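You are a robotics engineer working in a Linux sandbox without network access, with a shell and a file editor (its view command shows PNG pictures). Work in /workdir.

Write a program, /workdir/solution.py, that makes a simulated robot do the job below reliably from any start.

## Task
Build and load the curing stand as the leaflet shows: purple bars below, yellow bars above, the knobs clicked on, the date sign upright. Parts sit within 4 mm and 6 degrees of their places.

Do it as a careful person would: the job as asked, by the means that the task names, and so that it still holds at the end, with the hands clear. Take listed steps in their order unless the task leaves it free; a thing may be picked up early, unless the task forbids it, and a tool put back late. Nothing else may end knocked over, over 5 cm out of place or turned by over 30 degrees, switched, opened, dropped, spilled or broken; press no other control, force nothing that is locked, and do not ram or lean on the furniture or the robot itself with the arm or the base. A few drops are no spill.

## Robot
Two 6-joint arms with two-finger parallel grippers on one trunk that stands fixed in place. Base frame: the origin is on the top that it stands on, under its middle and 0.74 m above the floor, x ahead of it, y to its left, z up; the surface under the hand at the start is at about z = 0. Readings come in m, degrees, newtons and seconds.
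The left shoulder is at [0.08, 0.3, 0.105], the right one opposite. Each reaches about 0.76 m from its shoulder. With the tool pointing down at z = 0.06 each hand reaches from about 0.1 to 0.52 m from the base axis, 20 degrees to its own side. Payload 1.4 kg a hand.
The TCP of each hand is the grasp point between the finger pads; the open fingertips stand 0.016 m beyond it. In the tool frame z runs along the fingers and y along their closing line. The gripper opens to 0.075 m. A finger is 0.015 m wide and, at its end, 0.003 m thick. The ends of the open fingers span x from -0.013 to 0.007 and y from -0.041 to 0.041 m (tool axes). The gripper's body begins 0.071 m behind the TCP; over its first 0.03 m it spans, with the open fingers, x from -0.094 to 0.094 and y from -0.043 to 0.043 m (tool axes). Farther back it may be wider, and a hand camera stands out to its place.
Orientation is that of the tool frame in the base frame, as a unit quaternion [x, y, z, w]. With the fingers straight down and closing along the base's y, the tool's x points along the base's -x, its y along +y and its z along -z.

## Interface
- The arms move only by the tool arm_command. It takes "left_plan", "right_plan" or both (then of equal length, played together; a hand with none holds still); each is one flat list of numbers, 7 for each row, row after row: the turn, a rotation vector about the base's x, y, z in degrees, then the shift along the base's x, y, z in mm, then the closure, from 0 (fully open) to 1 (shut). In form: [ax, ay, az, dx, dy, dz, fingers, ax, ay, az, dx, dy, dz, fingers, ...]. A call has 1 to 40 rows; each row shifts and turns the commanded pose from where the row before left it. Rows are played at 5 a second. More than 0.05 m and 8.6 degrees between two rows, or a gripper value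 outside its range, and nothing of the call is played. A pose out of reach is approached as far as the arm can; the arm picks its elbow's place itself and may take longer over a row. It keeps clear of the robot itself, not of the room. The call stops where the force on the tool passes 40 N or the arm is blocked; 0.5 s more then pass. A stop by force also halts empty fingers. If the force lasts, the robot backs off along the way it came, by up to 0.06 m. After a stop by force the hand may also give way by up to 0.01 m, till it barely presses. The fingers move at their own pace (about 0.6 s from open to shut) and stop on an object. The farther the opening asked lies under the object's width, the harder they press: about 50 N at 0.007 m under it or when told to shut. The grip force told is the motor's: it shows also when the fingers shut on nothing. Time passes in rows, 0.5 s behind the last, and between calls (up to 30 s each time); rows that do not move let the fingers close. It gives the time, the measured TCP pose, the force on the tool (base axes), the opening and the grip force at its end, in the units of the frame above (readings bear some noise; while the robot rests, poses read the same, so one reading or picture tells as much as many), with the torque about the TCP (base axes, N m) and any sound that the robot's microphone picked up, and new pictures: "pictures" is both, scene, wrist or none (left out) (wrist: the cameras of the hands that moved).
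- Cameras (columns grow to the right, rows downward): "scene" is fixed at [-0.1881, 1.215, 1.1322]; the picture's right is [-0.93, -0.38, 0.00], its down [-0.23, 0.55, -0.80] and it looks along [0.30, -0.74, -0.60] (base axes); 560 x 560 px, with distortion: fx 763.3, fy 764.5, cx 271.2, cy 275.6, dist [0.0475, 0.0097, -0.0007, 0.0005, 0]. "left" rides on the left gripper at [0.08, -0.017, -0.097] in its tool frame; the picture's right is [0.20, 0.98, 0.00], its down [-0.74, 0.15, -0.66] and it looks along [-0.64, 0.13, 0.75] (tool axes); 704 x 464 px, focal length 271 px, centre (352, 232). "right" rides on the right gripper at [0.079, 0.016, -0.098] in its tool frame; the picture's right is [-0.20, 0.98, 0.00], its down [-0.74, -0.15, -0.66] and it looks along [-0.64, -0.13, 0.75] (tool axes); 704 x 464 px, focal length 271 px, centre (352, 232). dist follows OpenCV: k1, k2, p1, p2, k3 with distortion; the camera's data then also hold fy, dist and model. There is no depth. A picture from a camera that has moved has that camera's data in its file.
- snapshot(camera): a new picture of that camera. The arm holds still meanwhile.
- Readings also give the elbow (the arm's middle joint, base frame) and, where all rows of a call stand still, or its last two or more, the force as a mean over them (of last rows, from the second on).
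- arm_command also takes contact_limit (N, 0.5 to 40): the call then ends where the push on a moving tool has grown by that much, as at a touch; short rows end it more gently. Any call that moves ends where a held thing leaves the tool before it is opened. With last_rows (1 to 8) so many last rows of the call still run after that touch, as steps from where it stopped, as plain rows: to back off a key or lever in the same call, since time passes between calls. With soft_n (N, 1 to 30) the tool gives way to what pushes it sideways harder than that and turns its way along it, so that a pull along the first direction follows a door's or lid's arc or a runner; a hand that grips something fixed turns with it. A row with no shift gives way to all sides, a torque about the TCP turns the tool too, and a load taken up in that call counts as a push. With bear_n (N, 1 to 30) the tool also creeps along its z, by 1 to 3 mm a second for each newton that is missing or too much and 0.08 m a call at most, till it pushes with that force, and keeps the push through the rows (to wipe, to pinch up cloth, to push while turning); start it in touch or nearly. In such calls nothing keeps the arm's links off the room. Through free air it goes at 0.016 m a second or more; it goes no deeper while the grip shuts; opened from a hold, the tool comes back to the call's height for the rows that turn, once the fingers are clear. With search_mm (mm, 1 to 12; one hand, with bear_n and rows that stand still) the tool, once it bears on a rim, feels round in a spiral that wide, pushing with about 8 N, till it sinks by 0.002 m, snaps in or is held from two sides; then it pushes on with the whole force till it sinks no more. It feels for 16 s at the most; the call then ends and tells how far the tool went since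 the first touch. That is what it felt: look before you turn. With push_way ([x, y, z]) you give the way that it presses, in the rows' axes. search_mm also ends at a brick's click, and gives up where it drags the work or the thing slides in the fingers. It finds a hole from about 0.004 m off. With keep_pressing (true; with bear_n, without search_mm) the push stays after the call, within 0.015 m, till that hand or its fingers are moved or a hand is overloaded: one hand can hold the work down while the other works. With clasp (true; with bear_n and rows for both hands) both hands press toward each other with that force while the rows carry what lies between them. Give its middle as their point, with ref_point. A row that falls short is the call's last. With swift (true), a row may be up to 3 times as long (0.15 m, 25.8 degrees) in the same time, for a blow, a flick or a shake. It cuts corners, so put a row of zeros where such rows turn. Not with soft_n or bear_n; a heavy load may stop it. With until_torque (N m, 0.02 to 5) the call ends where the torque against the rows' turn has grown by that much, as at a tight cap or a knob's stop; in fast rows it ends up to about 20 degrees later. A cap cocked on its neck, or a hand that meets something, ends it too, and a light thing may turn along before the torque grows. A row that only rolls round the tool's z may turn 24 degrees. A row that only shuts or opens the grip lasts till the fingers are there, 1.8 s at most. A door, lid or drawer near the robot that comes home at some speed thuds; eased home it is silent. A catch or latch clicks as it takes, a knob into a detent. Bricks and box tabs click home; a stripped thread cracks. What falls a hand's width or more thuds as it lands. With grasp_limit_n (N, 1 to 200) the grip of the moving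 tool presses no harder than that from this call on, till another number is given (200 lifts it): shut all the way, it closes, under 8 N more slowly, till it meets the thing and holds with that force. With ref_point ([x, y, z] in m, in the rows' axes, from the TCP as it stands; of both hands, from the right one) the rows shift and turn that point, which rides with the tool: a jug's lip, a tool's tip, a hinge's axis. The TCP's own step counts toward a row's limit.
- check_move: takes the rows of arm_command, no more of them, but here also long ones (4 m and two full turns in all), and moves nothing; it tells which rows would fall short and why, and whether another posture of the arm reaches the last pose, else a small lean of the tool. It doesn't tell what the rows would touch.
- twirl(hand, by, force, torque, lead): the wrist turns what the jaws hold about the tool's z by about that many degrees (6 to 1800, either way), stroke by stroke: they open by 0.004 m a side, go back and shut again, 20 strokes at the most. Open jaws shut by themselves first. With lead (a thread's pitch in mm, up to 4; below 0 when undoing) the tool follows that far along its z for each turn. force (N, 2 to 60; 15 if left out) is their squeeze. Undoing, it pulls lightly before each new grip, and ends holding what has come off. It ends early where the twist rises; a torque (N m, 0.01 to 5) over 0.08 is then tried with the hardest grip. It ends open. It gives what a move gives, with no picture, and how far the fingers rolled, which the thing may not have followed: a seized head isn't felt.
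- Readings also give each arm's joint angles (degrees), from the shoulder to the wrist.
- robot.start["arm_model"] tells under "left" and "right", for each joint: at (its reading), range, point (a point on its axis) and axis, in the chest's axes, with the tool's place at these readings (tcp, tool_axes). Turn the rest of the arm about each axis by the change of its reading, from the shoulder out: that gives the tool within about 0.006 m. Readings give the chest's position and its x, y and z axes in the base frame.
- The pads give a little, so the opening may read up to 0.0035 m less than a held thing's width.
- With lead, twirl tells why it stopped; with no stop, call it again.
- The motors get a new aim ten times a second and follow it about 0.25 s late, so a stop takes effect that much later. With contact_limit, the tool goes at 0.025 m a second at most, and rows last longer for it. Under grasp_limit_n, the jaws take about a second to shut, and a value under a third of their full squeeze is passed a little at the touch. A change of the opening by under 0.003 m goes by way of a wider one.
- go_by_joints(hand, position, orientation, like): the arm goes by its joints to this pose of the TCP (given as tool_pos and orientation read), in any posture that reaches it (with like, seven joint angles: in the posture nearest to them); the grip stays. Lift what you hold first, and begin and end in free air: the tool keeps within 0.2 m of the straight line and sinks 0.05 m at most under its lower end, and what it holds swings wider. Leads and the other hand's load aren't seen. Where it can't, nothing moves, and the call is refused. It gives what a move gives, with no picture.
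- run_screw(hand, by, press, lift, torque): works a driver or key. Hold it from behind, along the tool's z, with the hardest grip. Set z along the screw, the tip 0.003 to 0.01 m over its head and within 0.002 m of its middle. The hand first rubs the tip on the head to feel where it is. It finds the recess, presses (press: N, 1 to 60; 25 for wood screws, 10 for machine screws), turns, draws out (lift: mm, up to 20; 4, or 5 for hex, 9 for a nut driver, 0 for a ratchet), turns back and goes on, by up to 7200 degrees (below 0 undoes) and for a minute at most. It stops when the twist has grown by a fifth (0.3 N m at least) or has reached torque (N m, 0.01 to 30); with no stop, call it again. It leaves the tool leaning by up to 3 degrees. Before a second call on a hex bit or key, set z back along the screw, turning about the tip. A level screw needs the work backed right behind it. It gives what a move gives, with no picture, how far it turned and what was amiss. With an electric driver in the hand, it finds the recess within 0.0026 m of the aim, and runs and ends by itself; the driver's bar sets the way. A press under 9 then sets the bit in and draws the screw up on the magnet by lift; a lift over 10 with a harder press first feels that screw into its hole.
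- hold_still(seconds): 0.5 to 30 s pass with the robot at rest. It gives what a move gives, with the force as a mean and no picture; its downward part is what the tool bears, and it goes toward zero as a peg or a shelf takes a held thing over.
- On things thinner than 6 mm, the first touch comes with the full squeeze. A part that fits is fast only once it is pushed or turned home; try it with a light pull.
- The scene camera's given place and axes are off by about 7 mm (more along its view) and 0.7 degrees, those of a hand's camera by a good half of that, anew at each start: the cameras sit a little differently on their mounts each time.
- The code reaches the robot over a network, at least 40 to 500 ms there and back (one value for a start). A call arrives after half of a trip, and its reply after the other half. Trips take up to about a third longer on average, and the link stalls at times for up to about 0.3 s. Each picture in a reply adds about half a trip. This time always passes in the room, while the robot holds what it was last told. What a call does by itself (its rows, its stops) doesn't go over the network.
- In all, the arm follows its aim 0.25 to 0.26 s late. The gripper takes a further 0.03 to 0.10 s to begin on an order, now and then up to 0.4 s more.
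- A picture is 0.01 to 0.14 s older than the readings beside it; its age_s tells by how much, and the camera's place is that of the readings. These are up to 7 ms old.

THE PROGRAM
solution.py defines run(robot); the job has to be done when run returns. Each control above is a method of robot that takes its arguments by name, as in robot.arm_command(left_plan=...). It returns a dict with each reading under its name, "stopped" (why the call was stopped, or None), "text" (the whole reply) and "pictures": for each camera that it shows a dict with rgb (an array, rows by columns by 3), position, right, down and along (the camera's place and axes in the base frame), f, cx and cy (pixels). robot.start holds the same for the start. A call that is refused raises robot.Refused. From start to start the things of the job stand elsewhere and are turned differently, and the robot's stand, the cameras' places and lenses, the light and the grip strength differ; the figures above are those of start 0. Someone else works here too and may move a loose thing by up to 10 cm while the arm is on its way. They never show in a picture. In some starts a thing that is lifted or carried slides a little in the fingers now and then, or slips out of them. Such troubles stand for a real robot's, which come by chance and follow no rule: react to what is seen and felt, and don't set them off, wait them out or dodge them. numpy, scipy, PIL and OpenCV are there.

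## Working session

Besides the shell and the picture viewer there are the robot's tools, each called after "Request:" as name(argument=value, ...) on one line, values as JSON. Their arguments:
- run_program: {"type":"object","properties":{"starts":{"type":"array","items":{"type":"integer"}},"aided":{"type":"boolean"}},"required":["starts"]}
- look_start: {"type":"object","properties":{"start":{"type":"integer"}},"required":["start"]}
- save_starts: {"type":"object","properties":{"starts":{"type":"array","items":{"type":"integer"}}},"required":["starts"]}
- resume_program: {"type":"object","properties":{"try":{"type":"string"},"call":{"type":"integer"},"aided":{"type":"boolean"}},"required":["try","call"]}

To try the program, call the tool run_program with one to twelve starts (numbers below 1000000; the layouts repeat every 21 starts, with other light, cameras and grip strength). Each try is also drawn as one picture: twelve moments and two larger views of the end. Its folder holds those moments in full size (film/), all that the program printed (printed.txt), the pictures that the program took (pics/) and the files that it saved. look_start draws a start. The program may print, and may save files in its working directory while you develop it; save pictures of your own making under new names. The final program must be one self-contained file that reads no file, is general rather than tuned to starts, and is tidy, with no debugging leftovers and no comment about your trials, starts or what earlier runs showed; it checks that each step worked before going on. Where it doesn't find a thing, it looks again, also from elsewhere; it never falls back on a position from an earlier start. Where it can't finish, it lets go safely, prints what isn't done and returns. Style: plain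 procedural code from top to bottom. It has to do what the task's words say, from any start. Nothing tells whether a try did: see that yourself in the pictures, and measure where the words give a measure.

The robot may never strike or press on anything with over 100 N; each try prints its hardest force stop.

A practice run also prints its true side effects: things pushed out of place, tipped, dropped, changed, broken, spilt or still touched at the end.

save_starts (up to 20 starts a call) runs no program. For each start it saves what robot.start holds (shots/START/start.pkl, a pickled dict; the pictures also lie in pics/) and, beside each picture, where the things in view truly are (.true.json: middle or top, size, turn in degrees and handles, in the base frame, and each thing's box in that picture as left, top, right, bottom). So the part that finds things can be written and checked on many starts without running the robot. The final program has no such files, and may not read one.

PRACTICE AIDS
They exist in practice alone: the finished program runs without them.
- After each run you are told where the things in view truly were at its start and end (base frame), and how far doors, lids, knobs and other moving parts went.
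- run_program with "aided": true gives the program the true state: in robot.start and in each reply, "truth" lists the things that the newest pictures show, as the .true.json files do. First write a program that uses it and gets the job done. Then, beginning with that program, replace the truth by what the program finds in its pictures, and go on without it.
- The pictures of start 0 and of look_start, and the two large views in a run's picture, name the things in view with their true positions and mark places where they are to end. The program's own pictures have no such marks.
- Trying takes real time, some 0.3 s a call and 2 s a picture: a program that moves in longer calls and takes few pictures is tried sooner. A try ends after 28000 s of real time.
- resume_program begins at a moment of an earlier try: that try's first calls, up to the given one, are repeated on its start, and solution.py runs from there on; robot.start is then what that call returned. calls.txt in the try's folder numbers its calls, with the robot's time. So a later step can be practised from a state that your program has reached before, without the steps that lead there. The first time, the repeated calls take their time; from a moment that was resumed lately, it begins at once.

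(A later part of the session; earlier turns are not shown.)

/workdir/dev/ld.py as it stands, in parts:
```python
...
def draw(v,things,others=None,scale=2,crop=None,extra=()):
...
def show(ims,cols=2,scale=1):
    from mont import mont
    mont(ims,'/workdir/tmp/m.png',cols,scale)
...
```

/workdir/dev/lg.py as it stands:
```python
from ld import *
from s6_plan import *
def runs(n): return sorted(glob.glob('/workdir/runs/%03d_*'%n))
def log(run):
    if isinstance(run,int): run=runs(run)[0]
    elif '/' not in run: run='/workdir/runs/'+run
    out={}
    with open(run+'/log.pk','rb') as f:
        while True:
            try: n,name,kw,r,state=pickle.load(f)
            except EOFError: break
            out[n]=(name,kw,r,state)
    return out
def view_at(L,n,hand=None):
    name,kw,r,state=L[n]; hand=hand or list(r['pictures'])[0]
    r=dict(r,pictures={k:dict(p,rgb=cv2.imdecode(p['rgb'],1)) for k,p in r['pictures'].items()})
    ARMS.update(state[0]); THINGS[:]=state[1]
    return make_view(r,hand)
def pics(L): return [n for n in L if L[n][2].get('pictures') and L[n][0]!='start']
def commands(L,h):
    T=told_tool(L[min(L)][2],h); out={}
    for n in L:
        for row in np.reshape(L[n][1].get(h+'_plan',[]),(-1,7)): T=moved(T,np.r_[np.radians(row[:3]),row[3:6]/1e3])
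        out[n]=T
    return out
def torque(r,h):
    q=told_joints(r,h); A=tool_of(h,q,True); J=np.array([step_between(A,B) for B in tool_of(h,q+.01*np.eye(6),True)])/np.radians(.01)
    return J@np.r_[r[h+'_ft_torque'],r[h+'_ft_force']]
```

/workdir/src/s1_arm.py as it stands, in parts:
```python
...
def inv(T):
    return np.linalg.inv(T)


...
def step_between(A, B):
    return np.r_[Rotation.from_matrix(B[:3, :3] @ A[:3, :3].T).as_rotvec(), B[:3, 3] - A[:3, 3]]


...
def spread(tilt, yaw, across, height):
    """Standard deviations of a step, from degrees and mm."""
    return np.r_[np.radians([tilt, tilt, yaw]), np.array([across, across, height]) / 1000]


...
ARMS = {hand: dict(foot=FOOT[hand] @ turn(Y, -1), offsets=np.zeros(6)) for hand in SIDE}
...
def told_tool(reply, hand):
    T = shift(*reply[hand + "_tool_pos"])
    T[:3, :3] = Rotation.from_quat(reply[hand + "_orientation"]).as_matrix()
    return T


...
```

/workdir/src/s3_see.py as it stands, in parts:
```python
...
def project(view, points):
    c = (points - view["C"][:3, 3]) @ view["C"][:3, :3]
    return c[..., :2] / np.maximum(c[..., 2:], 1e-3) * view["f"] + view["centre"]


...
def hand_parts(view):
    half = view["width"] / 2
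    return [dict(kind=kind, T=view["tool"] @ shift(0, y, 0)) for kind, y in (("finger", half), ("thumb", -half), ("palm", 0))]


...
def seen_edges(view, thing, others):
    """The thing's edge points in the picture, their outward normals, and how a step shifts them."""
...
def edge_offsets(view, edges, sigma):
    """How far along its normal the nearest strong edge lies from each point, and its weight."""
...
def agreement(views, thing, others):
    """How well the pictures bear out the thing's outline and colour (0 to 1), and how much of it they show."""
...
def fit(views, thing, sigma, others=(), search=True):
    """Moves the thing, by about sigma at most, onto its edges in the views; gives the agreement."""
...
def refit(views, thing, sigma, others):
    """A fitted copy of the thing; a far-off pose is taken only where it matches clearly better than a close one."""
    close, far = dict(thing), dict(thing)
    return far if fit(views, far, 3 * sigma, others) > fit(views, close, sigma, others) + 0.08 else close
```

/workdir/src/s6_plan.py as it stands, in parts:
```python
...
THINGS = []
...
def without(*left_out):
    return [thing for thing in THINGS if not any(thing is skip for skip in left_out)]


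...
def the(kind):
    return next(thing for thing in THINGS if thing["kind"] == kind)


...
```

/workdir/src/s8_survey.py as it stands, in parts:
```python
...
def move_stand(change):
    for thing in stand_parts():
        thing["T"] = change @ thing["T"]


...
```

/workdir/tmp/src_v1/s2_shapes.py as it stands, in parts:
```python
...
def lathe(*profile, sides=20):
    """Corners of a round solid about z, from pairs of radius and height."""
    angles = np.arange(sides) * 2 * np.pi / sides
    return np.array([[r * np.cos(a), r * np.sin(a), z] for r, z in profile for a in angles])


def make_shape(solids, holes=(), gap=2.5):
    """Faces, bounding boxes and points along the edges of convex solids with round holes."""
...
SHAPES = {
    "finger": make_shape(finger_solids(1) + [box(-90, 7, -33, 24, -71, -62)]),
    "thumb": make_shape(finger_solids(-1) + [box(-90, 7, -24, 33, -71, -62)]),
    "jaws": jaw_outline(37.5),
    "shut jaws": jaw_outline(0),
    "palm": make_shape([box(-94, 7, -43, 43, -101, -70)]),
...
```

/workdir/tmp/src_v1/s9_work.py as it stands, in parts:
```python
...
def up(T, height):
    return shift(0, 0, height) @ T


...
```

View /workdir/tmp/m.png

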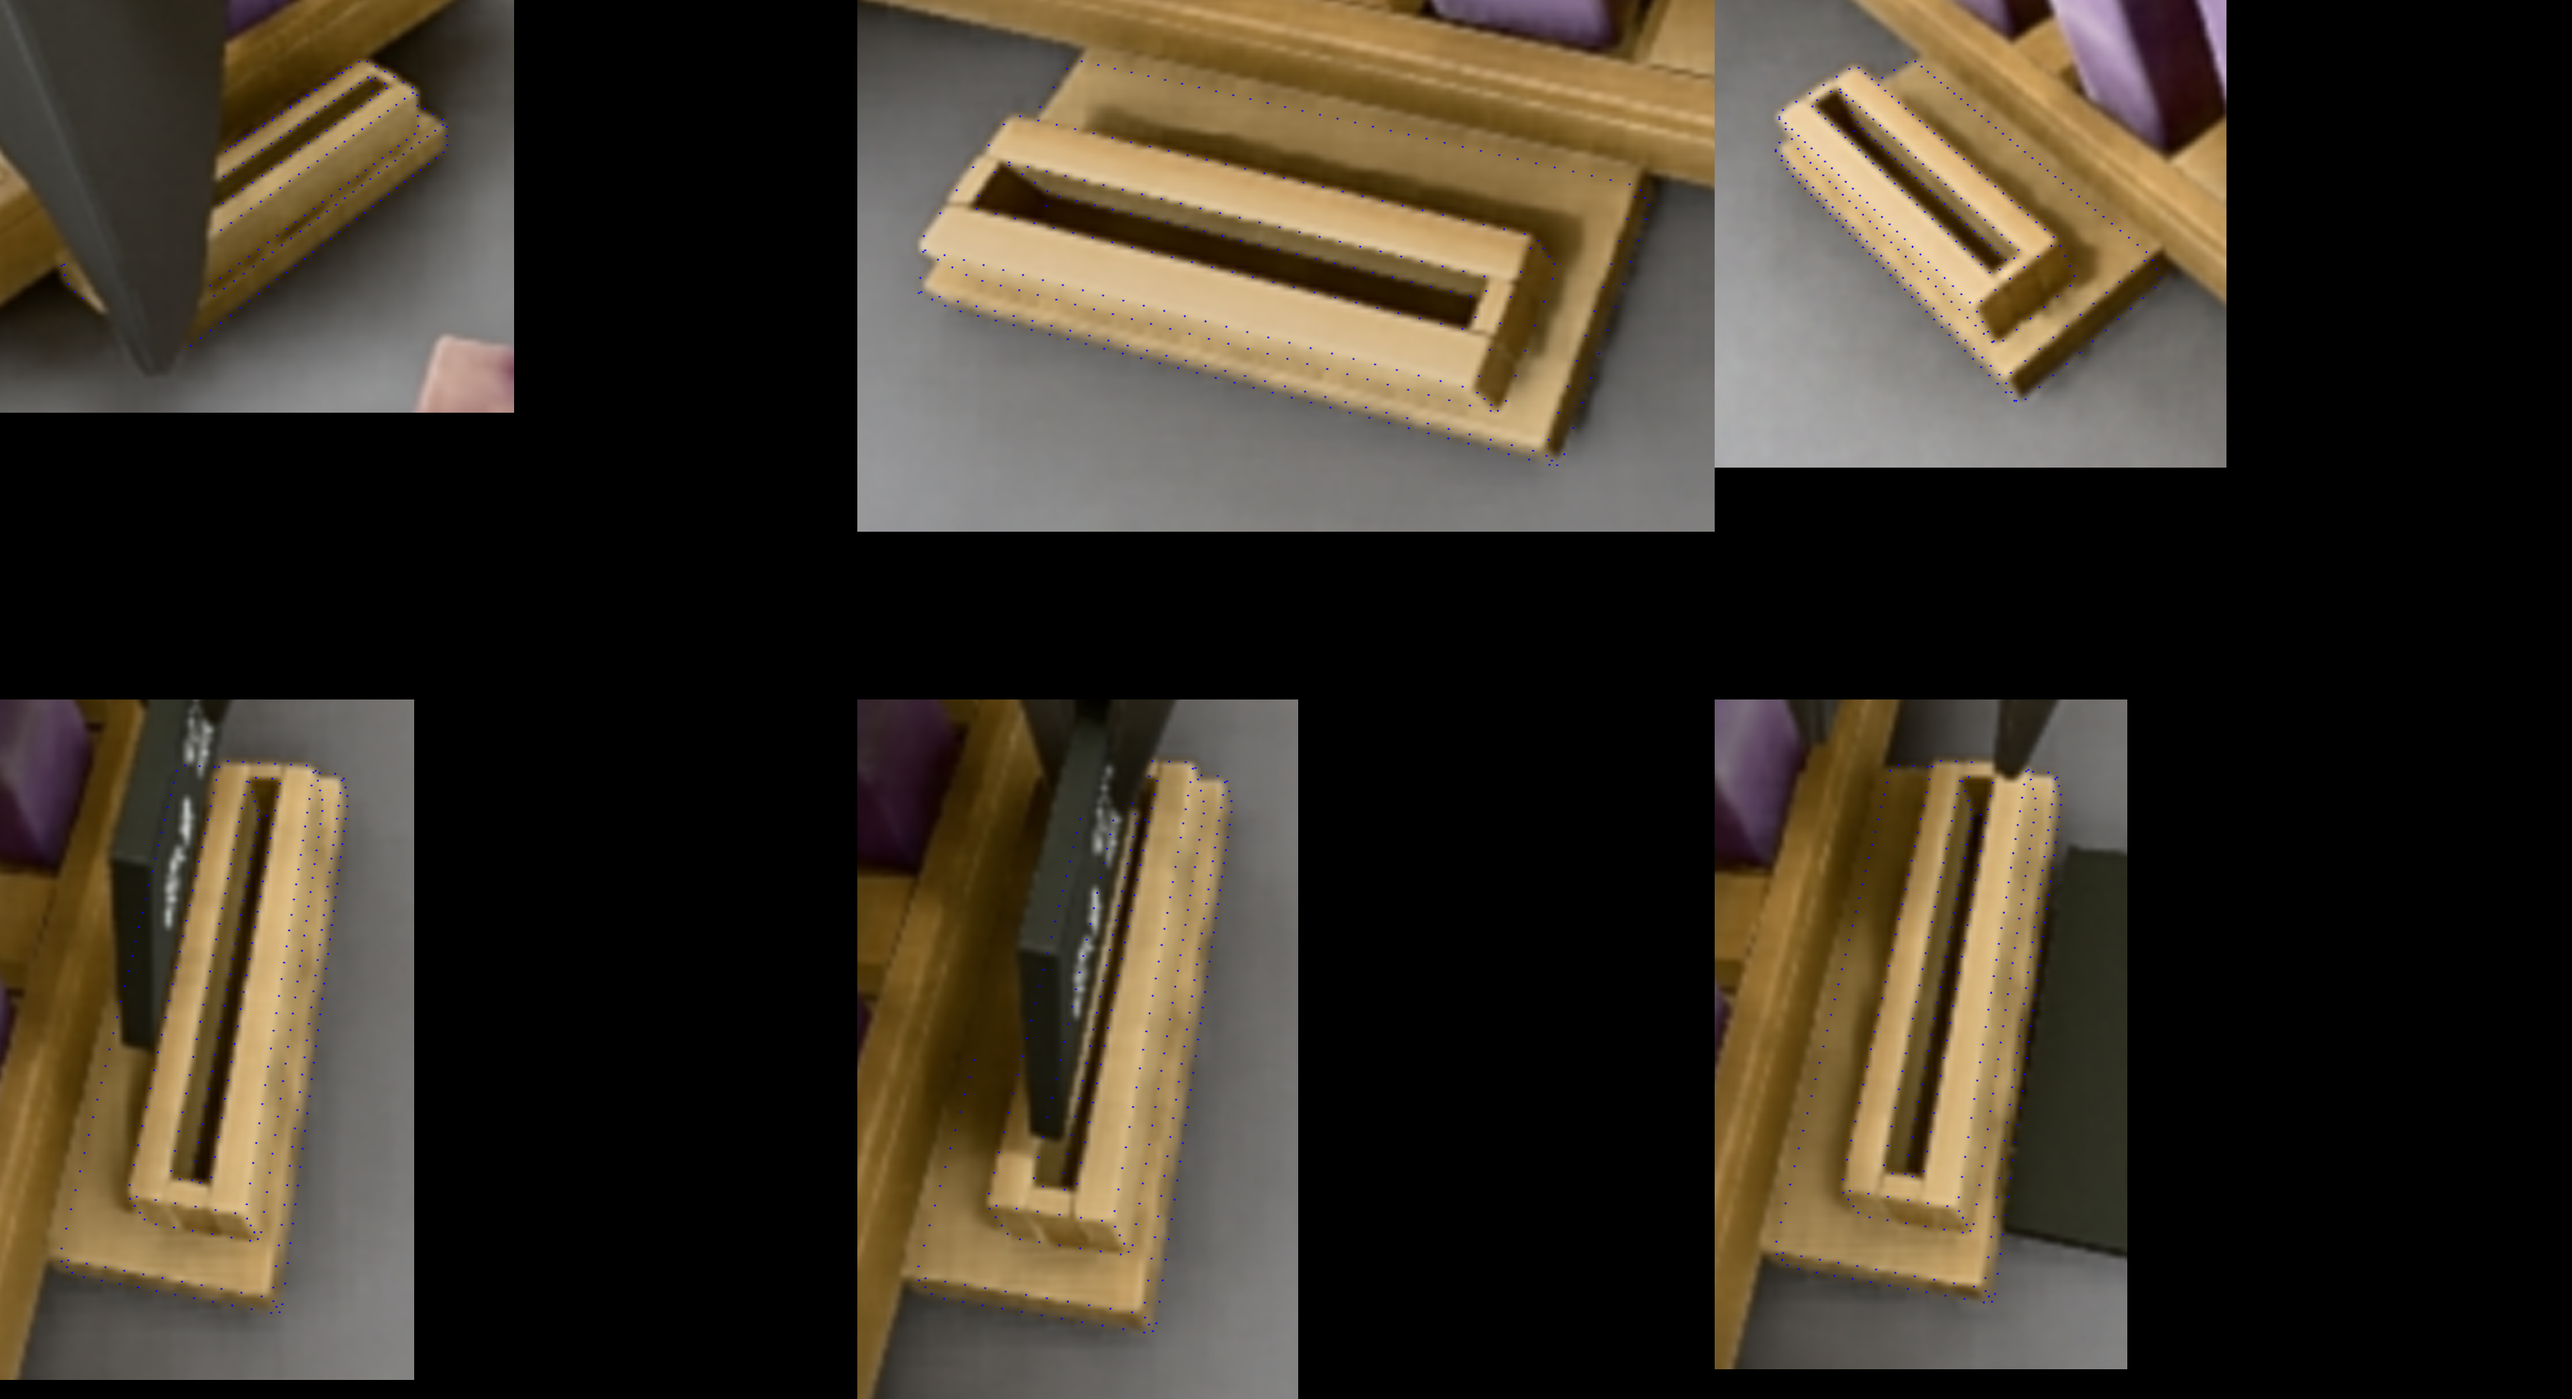

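```bash
cd /workdir/dev; grep -v '^ *$' ../runs/012_start37/printed.txt | cut -c1-200 | head -78; cat > v5.py <<'E'
from lg import *
L=log(12); C=commands(L,'left')
for n in list(range(329,338))+list(range(353,361))+list(range(403,414)):
    r=L[n][2]; print(n,len(L[n][1].get('left_plan',[]))//7,np.array(r['left_tool_pos'])*1e3,'cmd',step_between(told_tool(r,'left'),C[n])[3:]*1e3,r['left_gripper_width'],r.get('heard'),r['left_ft_force'],np.array(r['left_joint angles']))
E
python v5.py
```

```text
[314] knob left grip 4 place 2 12.9 [0.39 0.3 ]
[317]   target open 75 0.91 32 [-0.08  0.77  0.21] [-0.01  0.    0.03] doubt [0.34 0.1  0.36]
[317]   others holder 0.56/63
[320]   settle 1 [ 0.8  -0.32 -0.45] [ 0.   -0.04  0.07] droop [ 0.06  0.2  -0.29  0.08  0.07 -0.13] q [  0.  10. 118.  29.  89.   3.]
[321]   shut 0.0217 [-0.8   0.42  0.45]
[322]   ease 0.0 0.0 [-1.08 -0.47 -1.14] [ 0.23  0.4  -0.04] F [-1.2  0.8  0.1] 
[325]   load 0.70 22 [ 0.69 -0.46 -3.35] [-0.04 -1.17  0.01] doubt [0.48 0.14 0.51]
[325]   stand deck 0.93 329 [-1.28 -0.36 -1.16] [0.   0.01 0.27] doubt [0.09 0.05 0.13]
[325]   miss [  0.92  -3.37 -51.92] [ 1.4   0.64 -0.13]
[327]   settle 0 [ 0.56 -0.4  -0.46] [ 0.07  0.01 -0.28] droop [0. 0. 0. 0. 0. 0.] q [ 57.  19.  75.  64.  83. -13.]
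[328]   load 0.71 21 [-0.13 -0.06  0.01] [-0.01 -1.25 -0.  ] doubt [0.39 0.13 0.45]
[328]   stand deck 0.97 315 [0.39 0.69 0.15] [-0.01 -0.03  0.08] doubt [0.1  0.06 0.13]
[328]   miss [  1.63   0.68 -17.26] [ 1.16  0.34 -0.03]
[332]   settle 3 [-0.41 -0.07 -0.96] [ 0.05 -0.03 -0.05] droop [-0.01  0.09 -0.03  0.01 -0.01 -0.2 ] q [ 57.  21.  72.  67.  83. -13.]
[333]   ease 0.0 2.0 [ 0.47 -0.05  0.64] [-0.35 -0.05 -0.27] F [ 0.1 -0.8  0.3] 
[334]   ease 3 1.0 [-0.05 -2.    2.28] [-0.71 -0.37 -0.14] F [-1.3  2.7  3.1] snap
[338]   stand deck 0.93 319 [ 0.01 -1.12 -0.44] [-0.02  0.03  0.36] doubt [0.09 0.04 0.12]
[338]   check 0.79 32 [-0.01 -1.23  1.44] [0.23 1.19 0.03] doubt [0.32 0.57 0.63] TRUE post [279. -35.  69.] yaw -88.0 tilt 0
[338] knob left grip 4 place 1 12.9 [0.31 0.48]
[341]   target open 75 0.81 32 [0.01 2.41 0.09] [-0.    0.   -0.23] doubt [0.36 0.36 0.37]
[341]   others 
[344]   settle 1 [0.3  0.76 0.6 ] [ 0.04 -0.01 -0.1 ] droop [ 0.07  0.01 -0.19  0.14  0.11  0.07] q [-34.   4. 124.  28.  89.   1.]
[345]   shut 0.0211 [-0.59 -0.3  -0.61]
[346]   ease 0.0 0.0 [-0.17 -0.33 -1.56] [-0.12  0.26  0.07] F [ 0.6  0.3 -0.5] 
[349]   load 0.85 21 [ 0.87 -0.19 -2.24] [-0.05 -0.47  0.02] doubt [0.47 0.15 0.63]
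[349]   stand deck 0.97 726 [ 0.24 -0.54  1.5 ] [-0.12  0.04 -0.27] doubt [0.04 0.13 0.1 ]
[349]   miss [  1.43  -3.02 -47.01] [ 0.16  0.74 -0.65]
[351]   settle 0 [-0.5   0.29  0.53] [ 0.16 -0.15 -0.21] droop [0. 0. 0. 0. 0. 0.] q [ 15.   0.  97.  64.  76. -34.]
[352]   load 0.81 20 [ 1.24 -0.24 -2.24] [-0.03 -0.56  0.02] doubt [0.46 0.16 0.48]
[352]   stand deck 0.96 696 [ 0.55  0.66 -0.04] [-0.03  0.04  0.17] doubt [0.04 0.13 0.08]
[352]   miss [  1.17  -0.3  -18.3 ] [ 0.53  0.28 -0.04]
[355]   settle 2 [ 0.4   0.18 -0.37] [-0.04 -0.08 -0.08] droop [ 0.08 -0.23  0.12 -0.03  0.11 -0.07] q [ 15.   1.  96.  64.  77. -34.]
[356]   ease 0.0 2.0 [-1.91  0.35  0.01] [0.14 0.29 0.06] F [ 0.2 -0.1 -0.5] 
[357]   ease 3 1.0 [-1.   -0.56  2.27] [-0.25 -0.04 -0.08] F [-0.5  0.6  4.1] snap
[361]   stand deck 0.96 711 [-0.14 -0.28 -0.34] [ 0.02  0.02 -0.19] doubt [0.04 0.12 0.1 ]
[361]   check 0.79 32 [ 0.65 -1.43  1.56] [ 0.45  0.73 -0.1 ] doubt [0.46 0.45 0.63] TRUE knob [364. 207. 132.] yaw 107.0 tilt 0
[361] knob left grip 4 place 3 12.8 [0.28 0.55]
[363]   target open 75 0.86 32 [ 0.46  0.56 -0.07] [-0.   -0.01 -0.19] doubt [0.23 0.24 0.37]
[363]   others 
[365]   settle 0 [-0.28  0.48 -1.04] [-0.02  0.14  0.1 ] droop [0. 0. 0. 0. 0. 0.] q [-48.   9. 119.  29.  85. -10.]
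[366]   shut 0.0211 [ 0.47 -0.57  1.04]
[367]   ease 0.0 0.0 [-1.78 -2.72 -1.37] [-0.52  0.3   0.04] F [-0.5  0.7  0. ] 
[370]   load 0.84 21 [ 0.39 -0.31 -3.26] [-0.02 -0.39  0.01] doubt [0.43 0.16 0.51]
[370]   stand deck 0.95 587 [0.13 0.08 0.22] [-0.04 -0.    0.03] doubt [0.1  0.18 0.15]
[370]   miss [ -1.65  -1.12 -50.94] [ 0.49  0.95 -0.26]
[372]   settle 0 [-0.39  0.15 -0.02] [ 0.09 -0.32 -0.02] droop [0. 0. 0. 0. 0. 0.] q [ 19. -14. 109.  70.  72. -49.]
[373]   load 0.79 21 [ 0.23 -0.18 -0.33] [ 0.  -0.6 -0. ] doubt [0.4  0.14 0.49]
[373]   stand deck 0.95 451 [0.04 0.57 0.13] [-0.01 -0.03 -0.02] doubt [0.1  0.19 0.13]
[373]   miss [  0.07   0.51 -17.17] [ 0.64 -0.15 -0.05]
[374]   ease 0.0 2.0 [-1.1  -0.15  0.9 ] [0.21 0.27 0.08] F [-0.6  0.5 -0.5] 
[375]   ease 3 1.0 [-0.11 -0.46  2.06] [-0.08 -0.11  0.01] F [ 0.1 -0.3  2.7] snap
[379]   stand deck 0.93 547 [-0.19 -0.52 -0.25] [ 0.01  0.01 -0.01] doubt [0.1  0.17 0.16]
[379]   check 0.90 32 [ 0.31 -1.1   1.62] [ 0.75 -0.08  0.12] doubt [0.33 0.57 0.68] TRUE post [282. 209.  69.] yaw -34.0 tilt 0
[379] knob left grip 5 place 0 12.6 [0.44 0.26]
[381]   target open 75 0.94 32 [-0.78  0.17  0.3 ] [0.   0.   0.16] doubt [0.34 0.1  0.3 ]
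[381]   others 
[383]   settle 0 [ 0.03  0.85 -0.51] [ 0.   -0.    0.03] droop [0. 0. 0. 0. 0. 0.] q [  4.  14. 116.  18.  81. -13.]
[384]   shut 0.0217 [-0.02 -1.23  0.61]
[385]   ease 0.0 0.0 [-2.98 -0.17 -2.9 ] [-0.14  0.87  0.13] F [-1.2  0.  -1.8] 
[388]   load 0.78 24 [-0.83 -0.12 -0.41] [ 0.03 -0.93 -0.02] doubt [0.53 0.13 0.61]
[388]   stand deck 0.90 145 [-0.7  -0.15 -1.39] [ 0.06  0.   -0.15] doubt [0.14 0.09 0.18]
[388]   miss [ -2.22  -1.2  -50.01] [ 1.09  0.56 -0.58]
[393]   settle 3 [ 0.31 -0.9   1.54] [-0.37 -0.04 -0.03] droop [-0.09 -0.39  0.64 -0.45 -0.19  0.03] q [ 46.  21.  74.  55.  76. -22.]
[394]   load 0.66 23 [-0.14 -0.09 -0.  ] [-0.05 -0.25  0.03] doubt [0.51 0.15 0.55]
[394]   stand deck 0.89 224 [0.42 0.35 0.58] [ 0.05 -0.02  0.22] doubt [0.12 0.05 0.11]
[394]   miss [  1.25  -0.39 -14.92] [-0.11  0.08  0.19]
[398]   settle 3 [-0.11 -0.22  1.28] [ 0.   -0.06 -0.1 ] droop [-0.11 -0.42  0.57 -0.36 -0.08 -0.07] q [ 46.  22.  73.  55.  76. -22.]
[399]   ease 0.0 2.0 [ 1.67 -2.09  7.69] [-1.13 -0.89  0.08] F [-1.1  0.   1.2] 
[402]   load 0.74 23 [-0.15 -0.07  0.05] [ 0.01 -1.04 -0.01] doubt [0.51 0.15 0.55]
[402]   stand deck 0.89 189 [-0.09  0.   -0.22] [ 0.05 -0.01 -0.03] doubt [0.12 0.06 0.14]
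[402]   miss [  1.03  -0.9  -36.03] [ 1.64  0.73 -0.07]
[407]   settle 3 [0.43 0.36 3.25] [-0.26 -0.26 -0.09] droop [-0.12 -0.53  0.53 -0.46 -0.06 -0.12] q [ 46.  23.  71.  57.  76. -22.]
[408]   load 0.66 23 [-0.1   0.02  0.02] [ 0.01 -0.5  -0.01] doubt [0.47 0.14 0.54]
[408]   stand deck 0.88 221 [-0.38 -0.    0.5 ] [ 0.04 -0.01  0.04] doubt [0.11 0.05 0.11]
[408]   miss [ -0.18  -0.68 -13.28] [ 0.13 -0.15 -0.15]
[409]   ease 0.0 2.0 [ 0.29 -0.48  2.65] [-0.25 -0.36 -0.18] F [ 1.5 -0.8 -0.1] 
[410]   ease 3 1.0 [ 0.6  -1.22  0.71] [-0.38 -0.16 -0.29] F [-0.8  0.3  0.8] snap
  [411] heard: pop
329 17 [271.9 -46.4 161. ] cmd [-1.02  1.6  -0.43] 0.0217 None [0.5, -0.9, -0.3] [ 57.1  20.5   0.   72.1  66.4  83.2 -12.7]
330 17 [270.8 -45.3 158.7] cmd [0.04 1.12 1.37] 0.0217 None [0.4, -1.3, 1.8] [ 57.2  20.5   0.   72.7  66.3  83.1 -12.8]
331 17 [271.9 -44.6 160.8] cmd [-0.39  0.33  0.27] 0.0217 None [0.2, 0.2, -0.5] [ 57.1  20.4   0.   72.4  66.5  83.4 -13. ]
332 17 [272.3 -45.4 161.2] cmd [-0.83  0.58 -0.5 ] 0.0217 None [0.0, 0.0, -0.5] [ 57.   20.5   0.   72.1  66.6  83.1 -13. ]
333 34 [272.3 -45.7 148.5] cmd [-1.23  0.74 -0.93] 0.0217 None [0.1, -0.8, 0.3] [ 57.   19.8   0.   76.   63.1  83.  -13.3]
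334 13 [271.7 -47.7 145.8] cmd [ -2.81   6.01 -11.5 ] 0.0217 snap [-1.3, 2.7, 3.1] [ 57.2  19.5   0.   77.2  61.7  83.2 -13. ]
335 2 [271.7 -48.2 146.9] cmd [-0.99  1.19 -0.8 ] 0.0217 None [0.7, -1.2, 2.1] [ 57.3  19.3   0.   77.2  61.6  83.2 -12.9]
336 3 [271.6 -48.2 146.7] cmd [-0.89  1.19 -0.6 ] 0.0366 None [0.4, -1.5, 0.6] [ 57.3  19.4   0.   77.2  61.6  83.2 -12.9]
337 8 [271.5 -46.8 193.4] cmd [-0.53 -0.25 -1.4 ] 0.0366 None [-1.0, 1.5, -0.3] [ 57.2  21.3   0.   63.7  72.7  83.1 -13. ]
353 17 [363.9 201.7 156.3] cmd [-0.67  0.88  1.19] 0.0211 None [-0.7, 0.9, -0.6] [ 15.3   1.2   0.   96.2  63.9  76.7 -33.6]
354 17 [365.4 201.8 157.3] cmd [-1.93  0.85  0.8 ] 0.0211 None [0.1, -0.2, -0.9] [ 15.2   1.1   0.   96.2  63.5  76.7 -33.6]
355 17 [363.9 201.6 157.6] cmd [-1.16  1.05  0.46] 0.0211 None [0.9, 0.2, 0.6] [ 15.4   1.1   0.   96.2  63.9  76.9 -33.6]
356 33 [362.4 202.1 144.7] cmd [0.35 0.52 0.87] 0.0211 None [0.2, -0.1, -0.5] [ 15.4   0.7   0.   99.3  61.3  76.8 -33.6]
357 13 [363.3 201.2 142.6] cmd [-4.57  2.9  -8.19] 0.0211 snap [-0.5, 0.6, 4.1] [ 15.4   0.5   0.  100.1  60.3  76.6 -33.7]
358 2 [363.1 200.4 143.3] cmd [-0.84  1.58 -0.46] 0.0211 None [-0.9, -1.1, 0.6] [ 15.5   0.5   0.  100.   60.3  76.6 -33.6]
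359 3 [363.2 200.6 143.3] cmd [-0.94  1.38 -0.46] 0.036 None [-0.5, 0.0, -0.4] [ 15.5   0.5   0.  100.   60.3  76.6 -33.6]
360 8 [362.8 200.6 188.6] cmd [-0.68  0.89 -0.16] 0.036 None [-0.2, 0.3, -1.3] [ 15.5   1.6   0.   88.5  70.4  76.6 -33.6]
403 4 [355.2 -41.4 172. ] cmd [-0.49  0.24 -4.08] 0.0217 None [-0.3, 0.8, -0.4] [ 46.2  22.3   0.   69.9  58.1  76.4 -21.6]
404 17 [356.  -41.9 165.8] cmd [-1.32  0.74 -0.88] 0.0217 None [0.2, 0.5, -0.2] [ 46.2  22.4   0.   71.1  56.9  76.4 -21.7]
405 17 [355.4 -43.  165.3] cmd [-0.97  1.22 -1.4 ] 0.0217 None [-0.2, 0.0, -1.1] [ 46.3  22.8   0.   70.6  57.3  76.4 -21.8]
406 17 [355.2 -42.9 163. ] cmd [-0.64  1.22  0.19] 0.0217 None [0.2, -0.2, -0.2] [ 46.3  22.8   0.   71.   57.   76.2 -21.8]
407 17 [355.2 -43.3 160.9] cmd [-0.36  1.65  3.08] 0.0217 None [-1.0, 1.6, -0.5] [ 46.4  23.    0.   71.2  56.8  76.5 -21.5]
408 1 [355.6 -42.3 160.8] cmd [-0.76  0.65  3.18] 0.0217 None [-0.8, 0.7, -0.7] [ 46.3  22.9   0.   71.2  56.8  76.5 -21.6]
409 26 [355.6 -43.6 154.8] cmd [-0.85  2.01 -0.88] 0.0217 None [1.5, -0.8, -0.1] [ 46.5  22.6   0.   73.3  54.8  76.7 -21.8]
410 14 [355.9 -44.4 148.4] cmd [ -5.15   7.76 -11.17] 0.0217 snap [-0.8, 0.3, 0.8] [ 46.4  22.6   0.   74.7  53.5  76.4 -21.9]
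411 2 [355.8 -46.  149.9] cmd [-0.85  2.28 -1.19] 0.0217 pop [0.7, -0.2, 1.6] [ 46.5  22.8   0.   74.1  53.7  76.3 -21.8]
412 3 [356.2 -46.1 150. ] cmd [-1.25  2.38 -1.29] 0.0366 snap [0.2, 0.1, 0.6] [ 46.5  22.8   0.   74.1  53.7  76.4 -21.8]
413 8 [356.1 -45.6 198.5] cmd [-0.55  0.51 -3.19] 0.0366 None [-1.8, 1.2, -2.1] [ 46.5  25.2   0.   59.4  65.5  76.3 -21.8]
```

```bash
cd /workdir/dev; cat > v6.py <<'E'
from lg import *
from s9_work import *
L=log(12); ims=[]
for n in (325,349,370,388,525,529):
    v=view_at(L,n); t=ARMS['left']['load']; t=dict(t,T=v['tool']@t['grip'])
    print(n,t['grip'][:3,3]*1e3,agreement([v],t,[]))
    ims.append(draw(v,[t],others=hand_parts(v),scale=7,crop=(325,110,395,230) if n>500 else (310,125,400,225)))
show(ims,6)
for t in L[525][2]['truth']:
    if 'sign' in t['name'] or 'knob' in t['name']: print(t)
E
python v6.py
```

```text
325 [ 3.53  0.   20.96] (np.float64(0.28629642594623467), 22)
349 [ 3.28  0.   19.92] (np.float64(0.6108040050414446), 22)
370 [ 4.47  0.   21.25] (np.float64(0.4205625158665615), 23)
388 [ 6.62  0.   19.74] (np.float64(0.42582651953513084), 24)
525 [ 0.94  0.   48.4 ] (np.float64(0.5244825878672502), 50)
529 [ 0.06 -0.58 48.92] (np.float64(0.9306328577765166), 52)
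{'name': 'date sign', 'centre': [0.242, 0.085, 0.075], 'size': [0.06, 0.004, 0.045], 'yaw': -91.0, 'tilt': 13, 'foot_top_z': [0.052, 0.097]}
{'name': 'post knob', 'centre': [0.364, 0.208, 0.132], 'size': [0.023, 0.023, 0.022], 'yaw': 107.0, 'tilt': 0, 'foot_top_z': [0.12, 0.143]}
{'name': 'post knob', 'centre': [0.282, 0.209, 0.132], 'size': [0.023, 0.023, 0.022], 'yaw': 137.0, 'tilt': 0, 'foot_top_z': [0.12, 0.143]}
```

View /workdir/tmp/m.png

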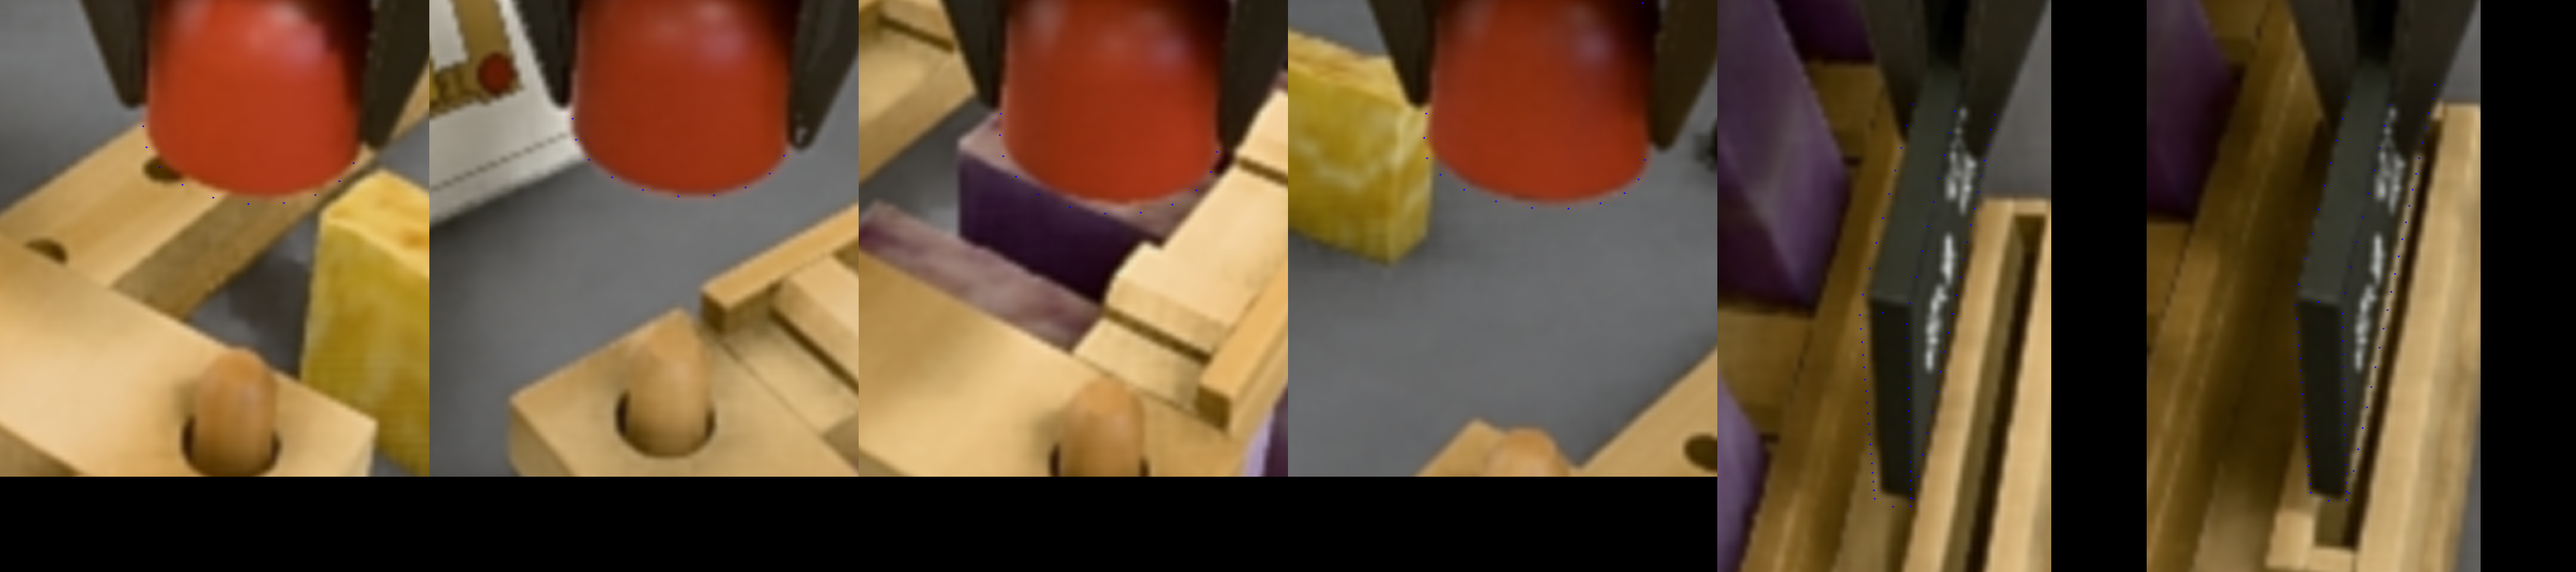

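```bash
cd /workdir/dev; cat > v6.py <<'E'
from lg import *
from s9_work import *
L=log(12); ims=[]
import ld
def dr(v,t,oth,crop):
    im=draw(v,[],scale=8); 
    for p in seen_edges(v,t,oth)['uv']: cv2.circle(im,tuple(((p+.5)*8).astype(int)),3,(255,255,0),-1)
    c=np.array(crop)*8; return im[c[1]:c[3],c[0]:c[2]]
for n in (328,352,373):
    v=view_at(L,n); t=ARMS['left']['load']; t=dict(t,T=v['tool']@t['grip'])
    ims.append(dr(v,t,hand_parts(v),(315,175,395,265)))
for n in (317,341,363):
    v=view_at(L,n); t=min([t for t in THINGS if t['kind']=='knob'],key=lambda t:np.linalg.norm(t['T'][:3,3]-v['tool'][:3,3])); t=dict(t); fit([v],t,spread(.15,2,3,.4))
    u=project(v,t['T'][:3,3]).astype(int); ims.append(dr(v,t,hand_parts(v),(u[0]-40,u[1]-35,u[0]+40,u[1]+55)))
show(ims,3)
E
python v6.py
```

```text
(no output)
```

View /workdir/tmp/m.png

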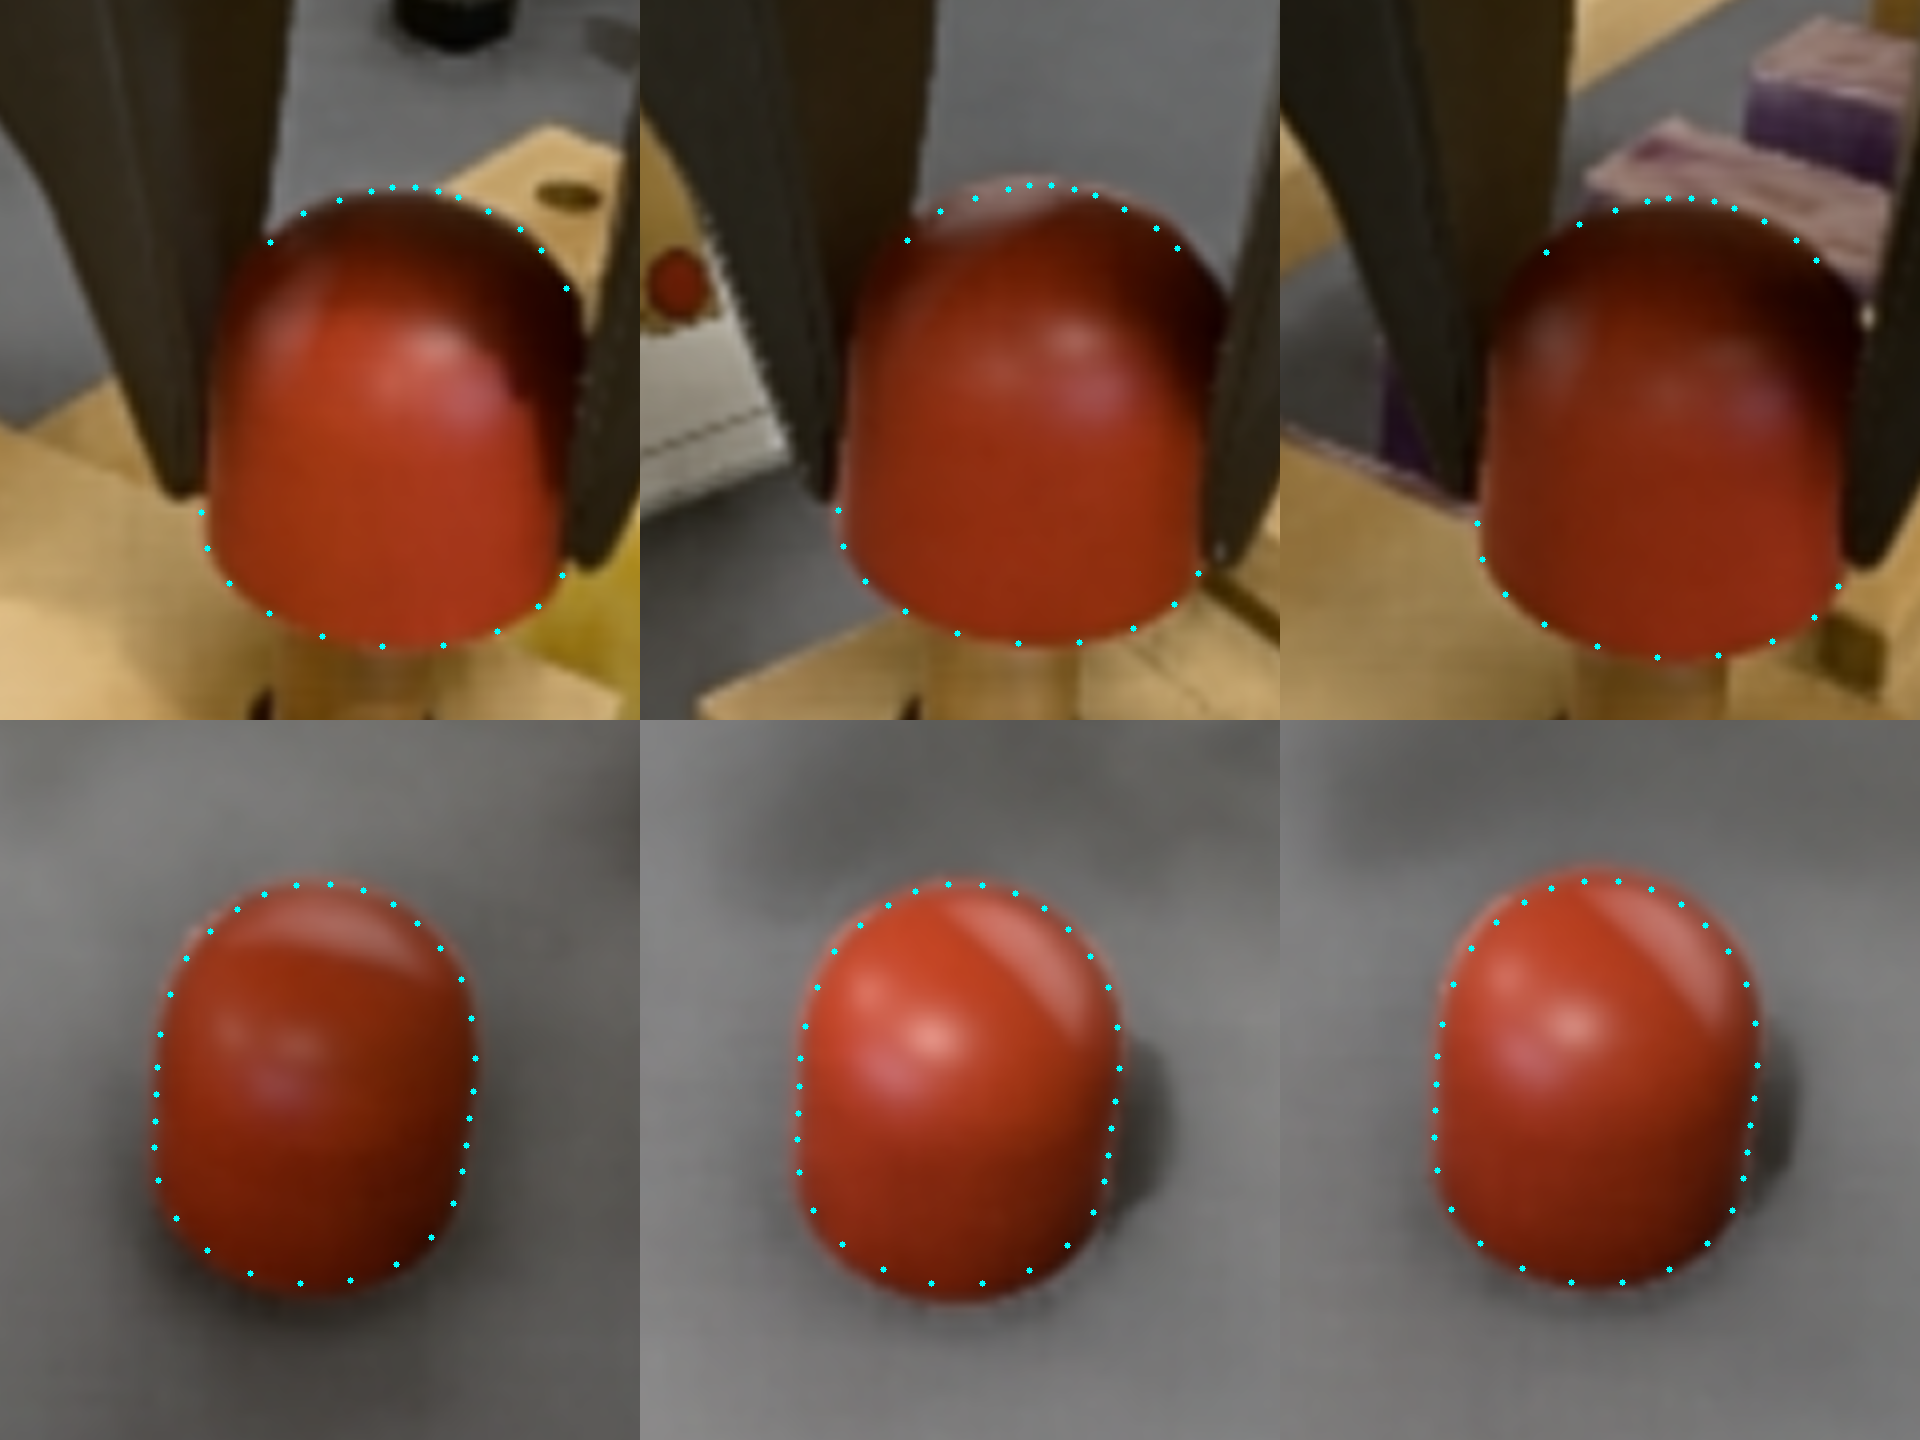

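```bash
cd /workdir/dev; cat > v7.py <<'E'
from lg import *
from s9_work import *
L=log(12); V=[]
for n in (317,341,363,381):
    v=view_at(L,n); t=min([t for t in THINGS if t['kind']=='knob'],key=lambda t:np.linalg.norm(t['T'][:3,3]-v['tool'][:3,3])); V.append((v,dict(t),spread(.01,.1,3,.01)))
for n in (325,349,370,388):
    v=view_at(L,n); t=ARMS['left']['load']; V.append((v,dict(t,T=v['tool']@t['grip']),spread(.01,.1,1.5,.01)))
for n in (338,361,379,414):
    v=view_at(L,n); see=refit([v],the('deck'),spread(.08,.3,1.5,.6),without(the('deck'))); move_stand(see['T']@inv(the('deck')['T']))
    t=min([t for t in THINGS if t['kind']=='knob'],key=lambda t:np.linalg.norm(t['T'][:3,3]-v['tool'][:3,3])); V.append((v,dict(t,T=up(t['T'],.0003)),spread(.01,.1,1.5,.01)))
for R in (11.5,11.7):
  for h1 in (11,12,13,14,15,16):
    a=np.radians([0,20,40,60,75,88]); SHAPES['knob']=make_shape([lathe((R,0),*zip(R*np.cos(a),h1+(22.7-h1)*np.sin(a)))])
    out=[]
    for v,t,s in V:
        t=dict(t); fit([v],t,s); e=seen_edges(v,t,hand_parts(v)); o,w=edge_offsets(v,e,1.5); out.append((np.sum(o*w)/w.sum(),np.sqrt(np.sum(o*o*w)/w.sum()),t['match']))
    out=np.array(out); print(R,h1,out[:,0],out.mean(0))
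E
python v7.py
```

```text
11.5 11 [ 0.21  0.13  0.    0.1   0.17  0.14  0.08 -0.    0.17 -0.02  0.17  0.19] [0.11 0.38 0.79]
11.5 12 [ 0.15  0.2   0.18 -0.01  0.13  0.15  0.15  0.01  0.2   0.06  0.1   0.17] [0.12 0.37 0.84]
11.5 13 [ 0.    0.07  0.07 -0.13  0.08  0.15  0.21 -0.    0.04  0.01  0.06  0.1 ] [0.05 0.32 0.87]
11.5 14 [-0.14 -0.04 -0.08  0.02  0.1   0.1   0.28  0.    0.   -0.03 -0.08  0.01] [0.01 0.32 0.89]
11.5 15 [-0.24 -0.12 -0.21 -0.03 -0.05  0.01  0.24 -0.09 -0.11 -0.13 -0.18 -0.03] [-0.08  0.31  0.89]
11.5 16 [-0.23 -0.19 -0.36 -0.19 -0.12 -0.04 -0.03 -0.17 -0.22 -0.28 -0.16 -0.08] [-0.17  0.35  0.86]
11.7 11 [ 0.05  0.14  0.16 -0.1   0.06  0.1   0.12 -0.05  0.08 -0.03  0.08  0.09] [0.06 0.38 0.84]
11.7 12 [-0.07  0.05  0.04 -0.24  0.06  0.08  0.2  -0.05  0.05 -0.02  0.    0.08] [0.01 0.36 0.86]
11.7 13 [-0.23 -0.09 -0.1  -0.08  0.08  0.05  0.27 -0.08 -0.07 -0.03 -0.1   0.08] [-0.02  0.36  0.89]
11.7 14 [-0.37 -0.13 -0.21 -0.11  0.   -0.    0.25 -0.12 -0.18 -0.15 -0.22 -0.  ] [-0.1   0.36  0.89]
11.7 15 [-0.39 -0.22 -0.41 -0.27 -0.14 -0.05  0.07 -0.19 -0.25 -0.35 -0.28 -0.07] [-0.21  0.39  0.86]
11.7 16 [-0.28 -0.27 -0.3  -0.32 -0.05 -0.1  -0.18 -0.25 -0.21 -0.17 -0.23 -0.12] [-0.21  0.41  0.77]
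```

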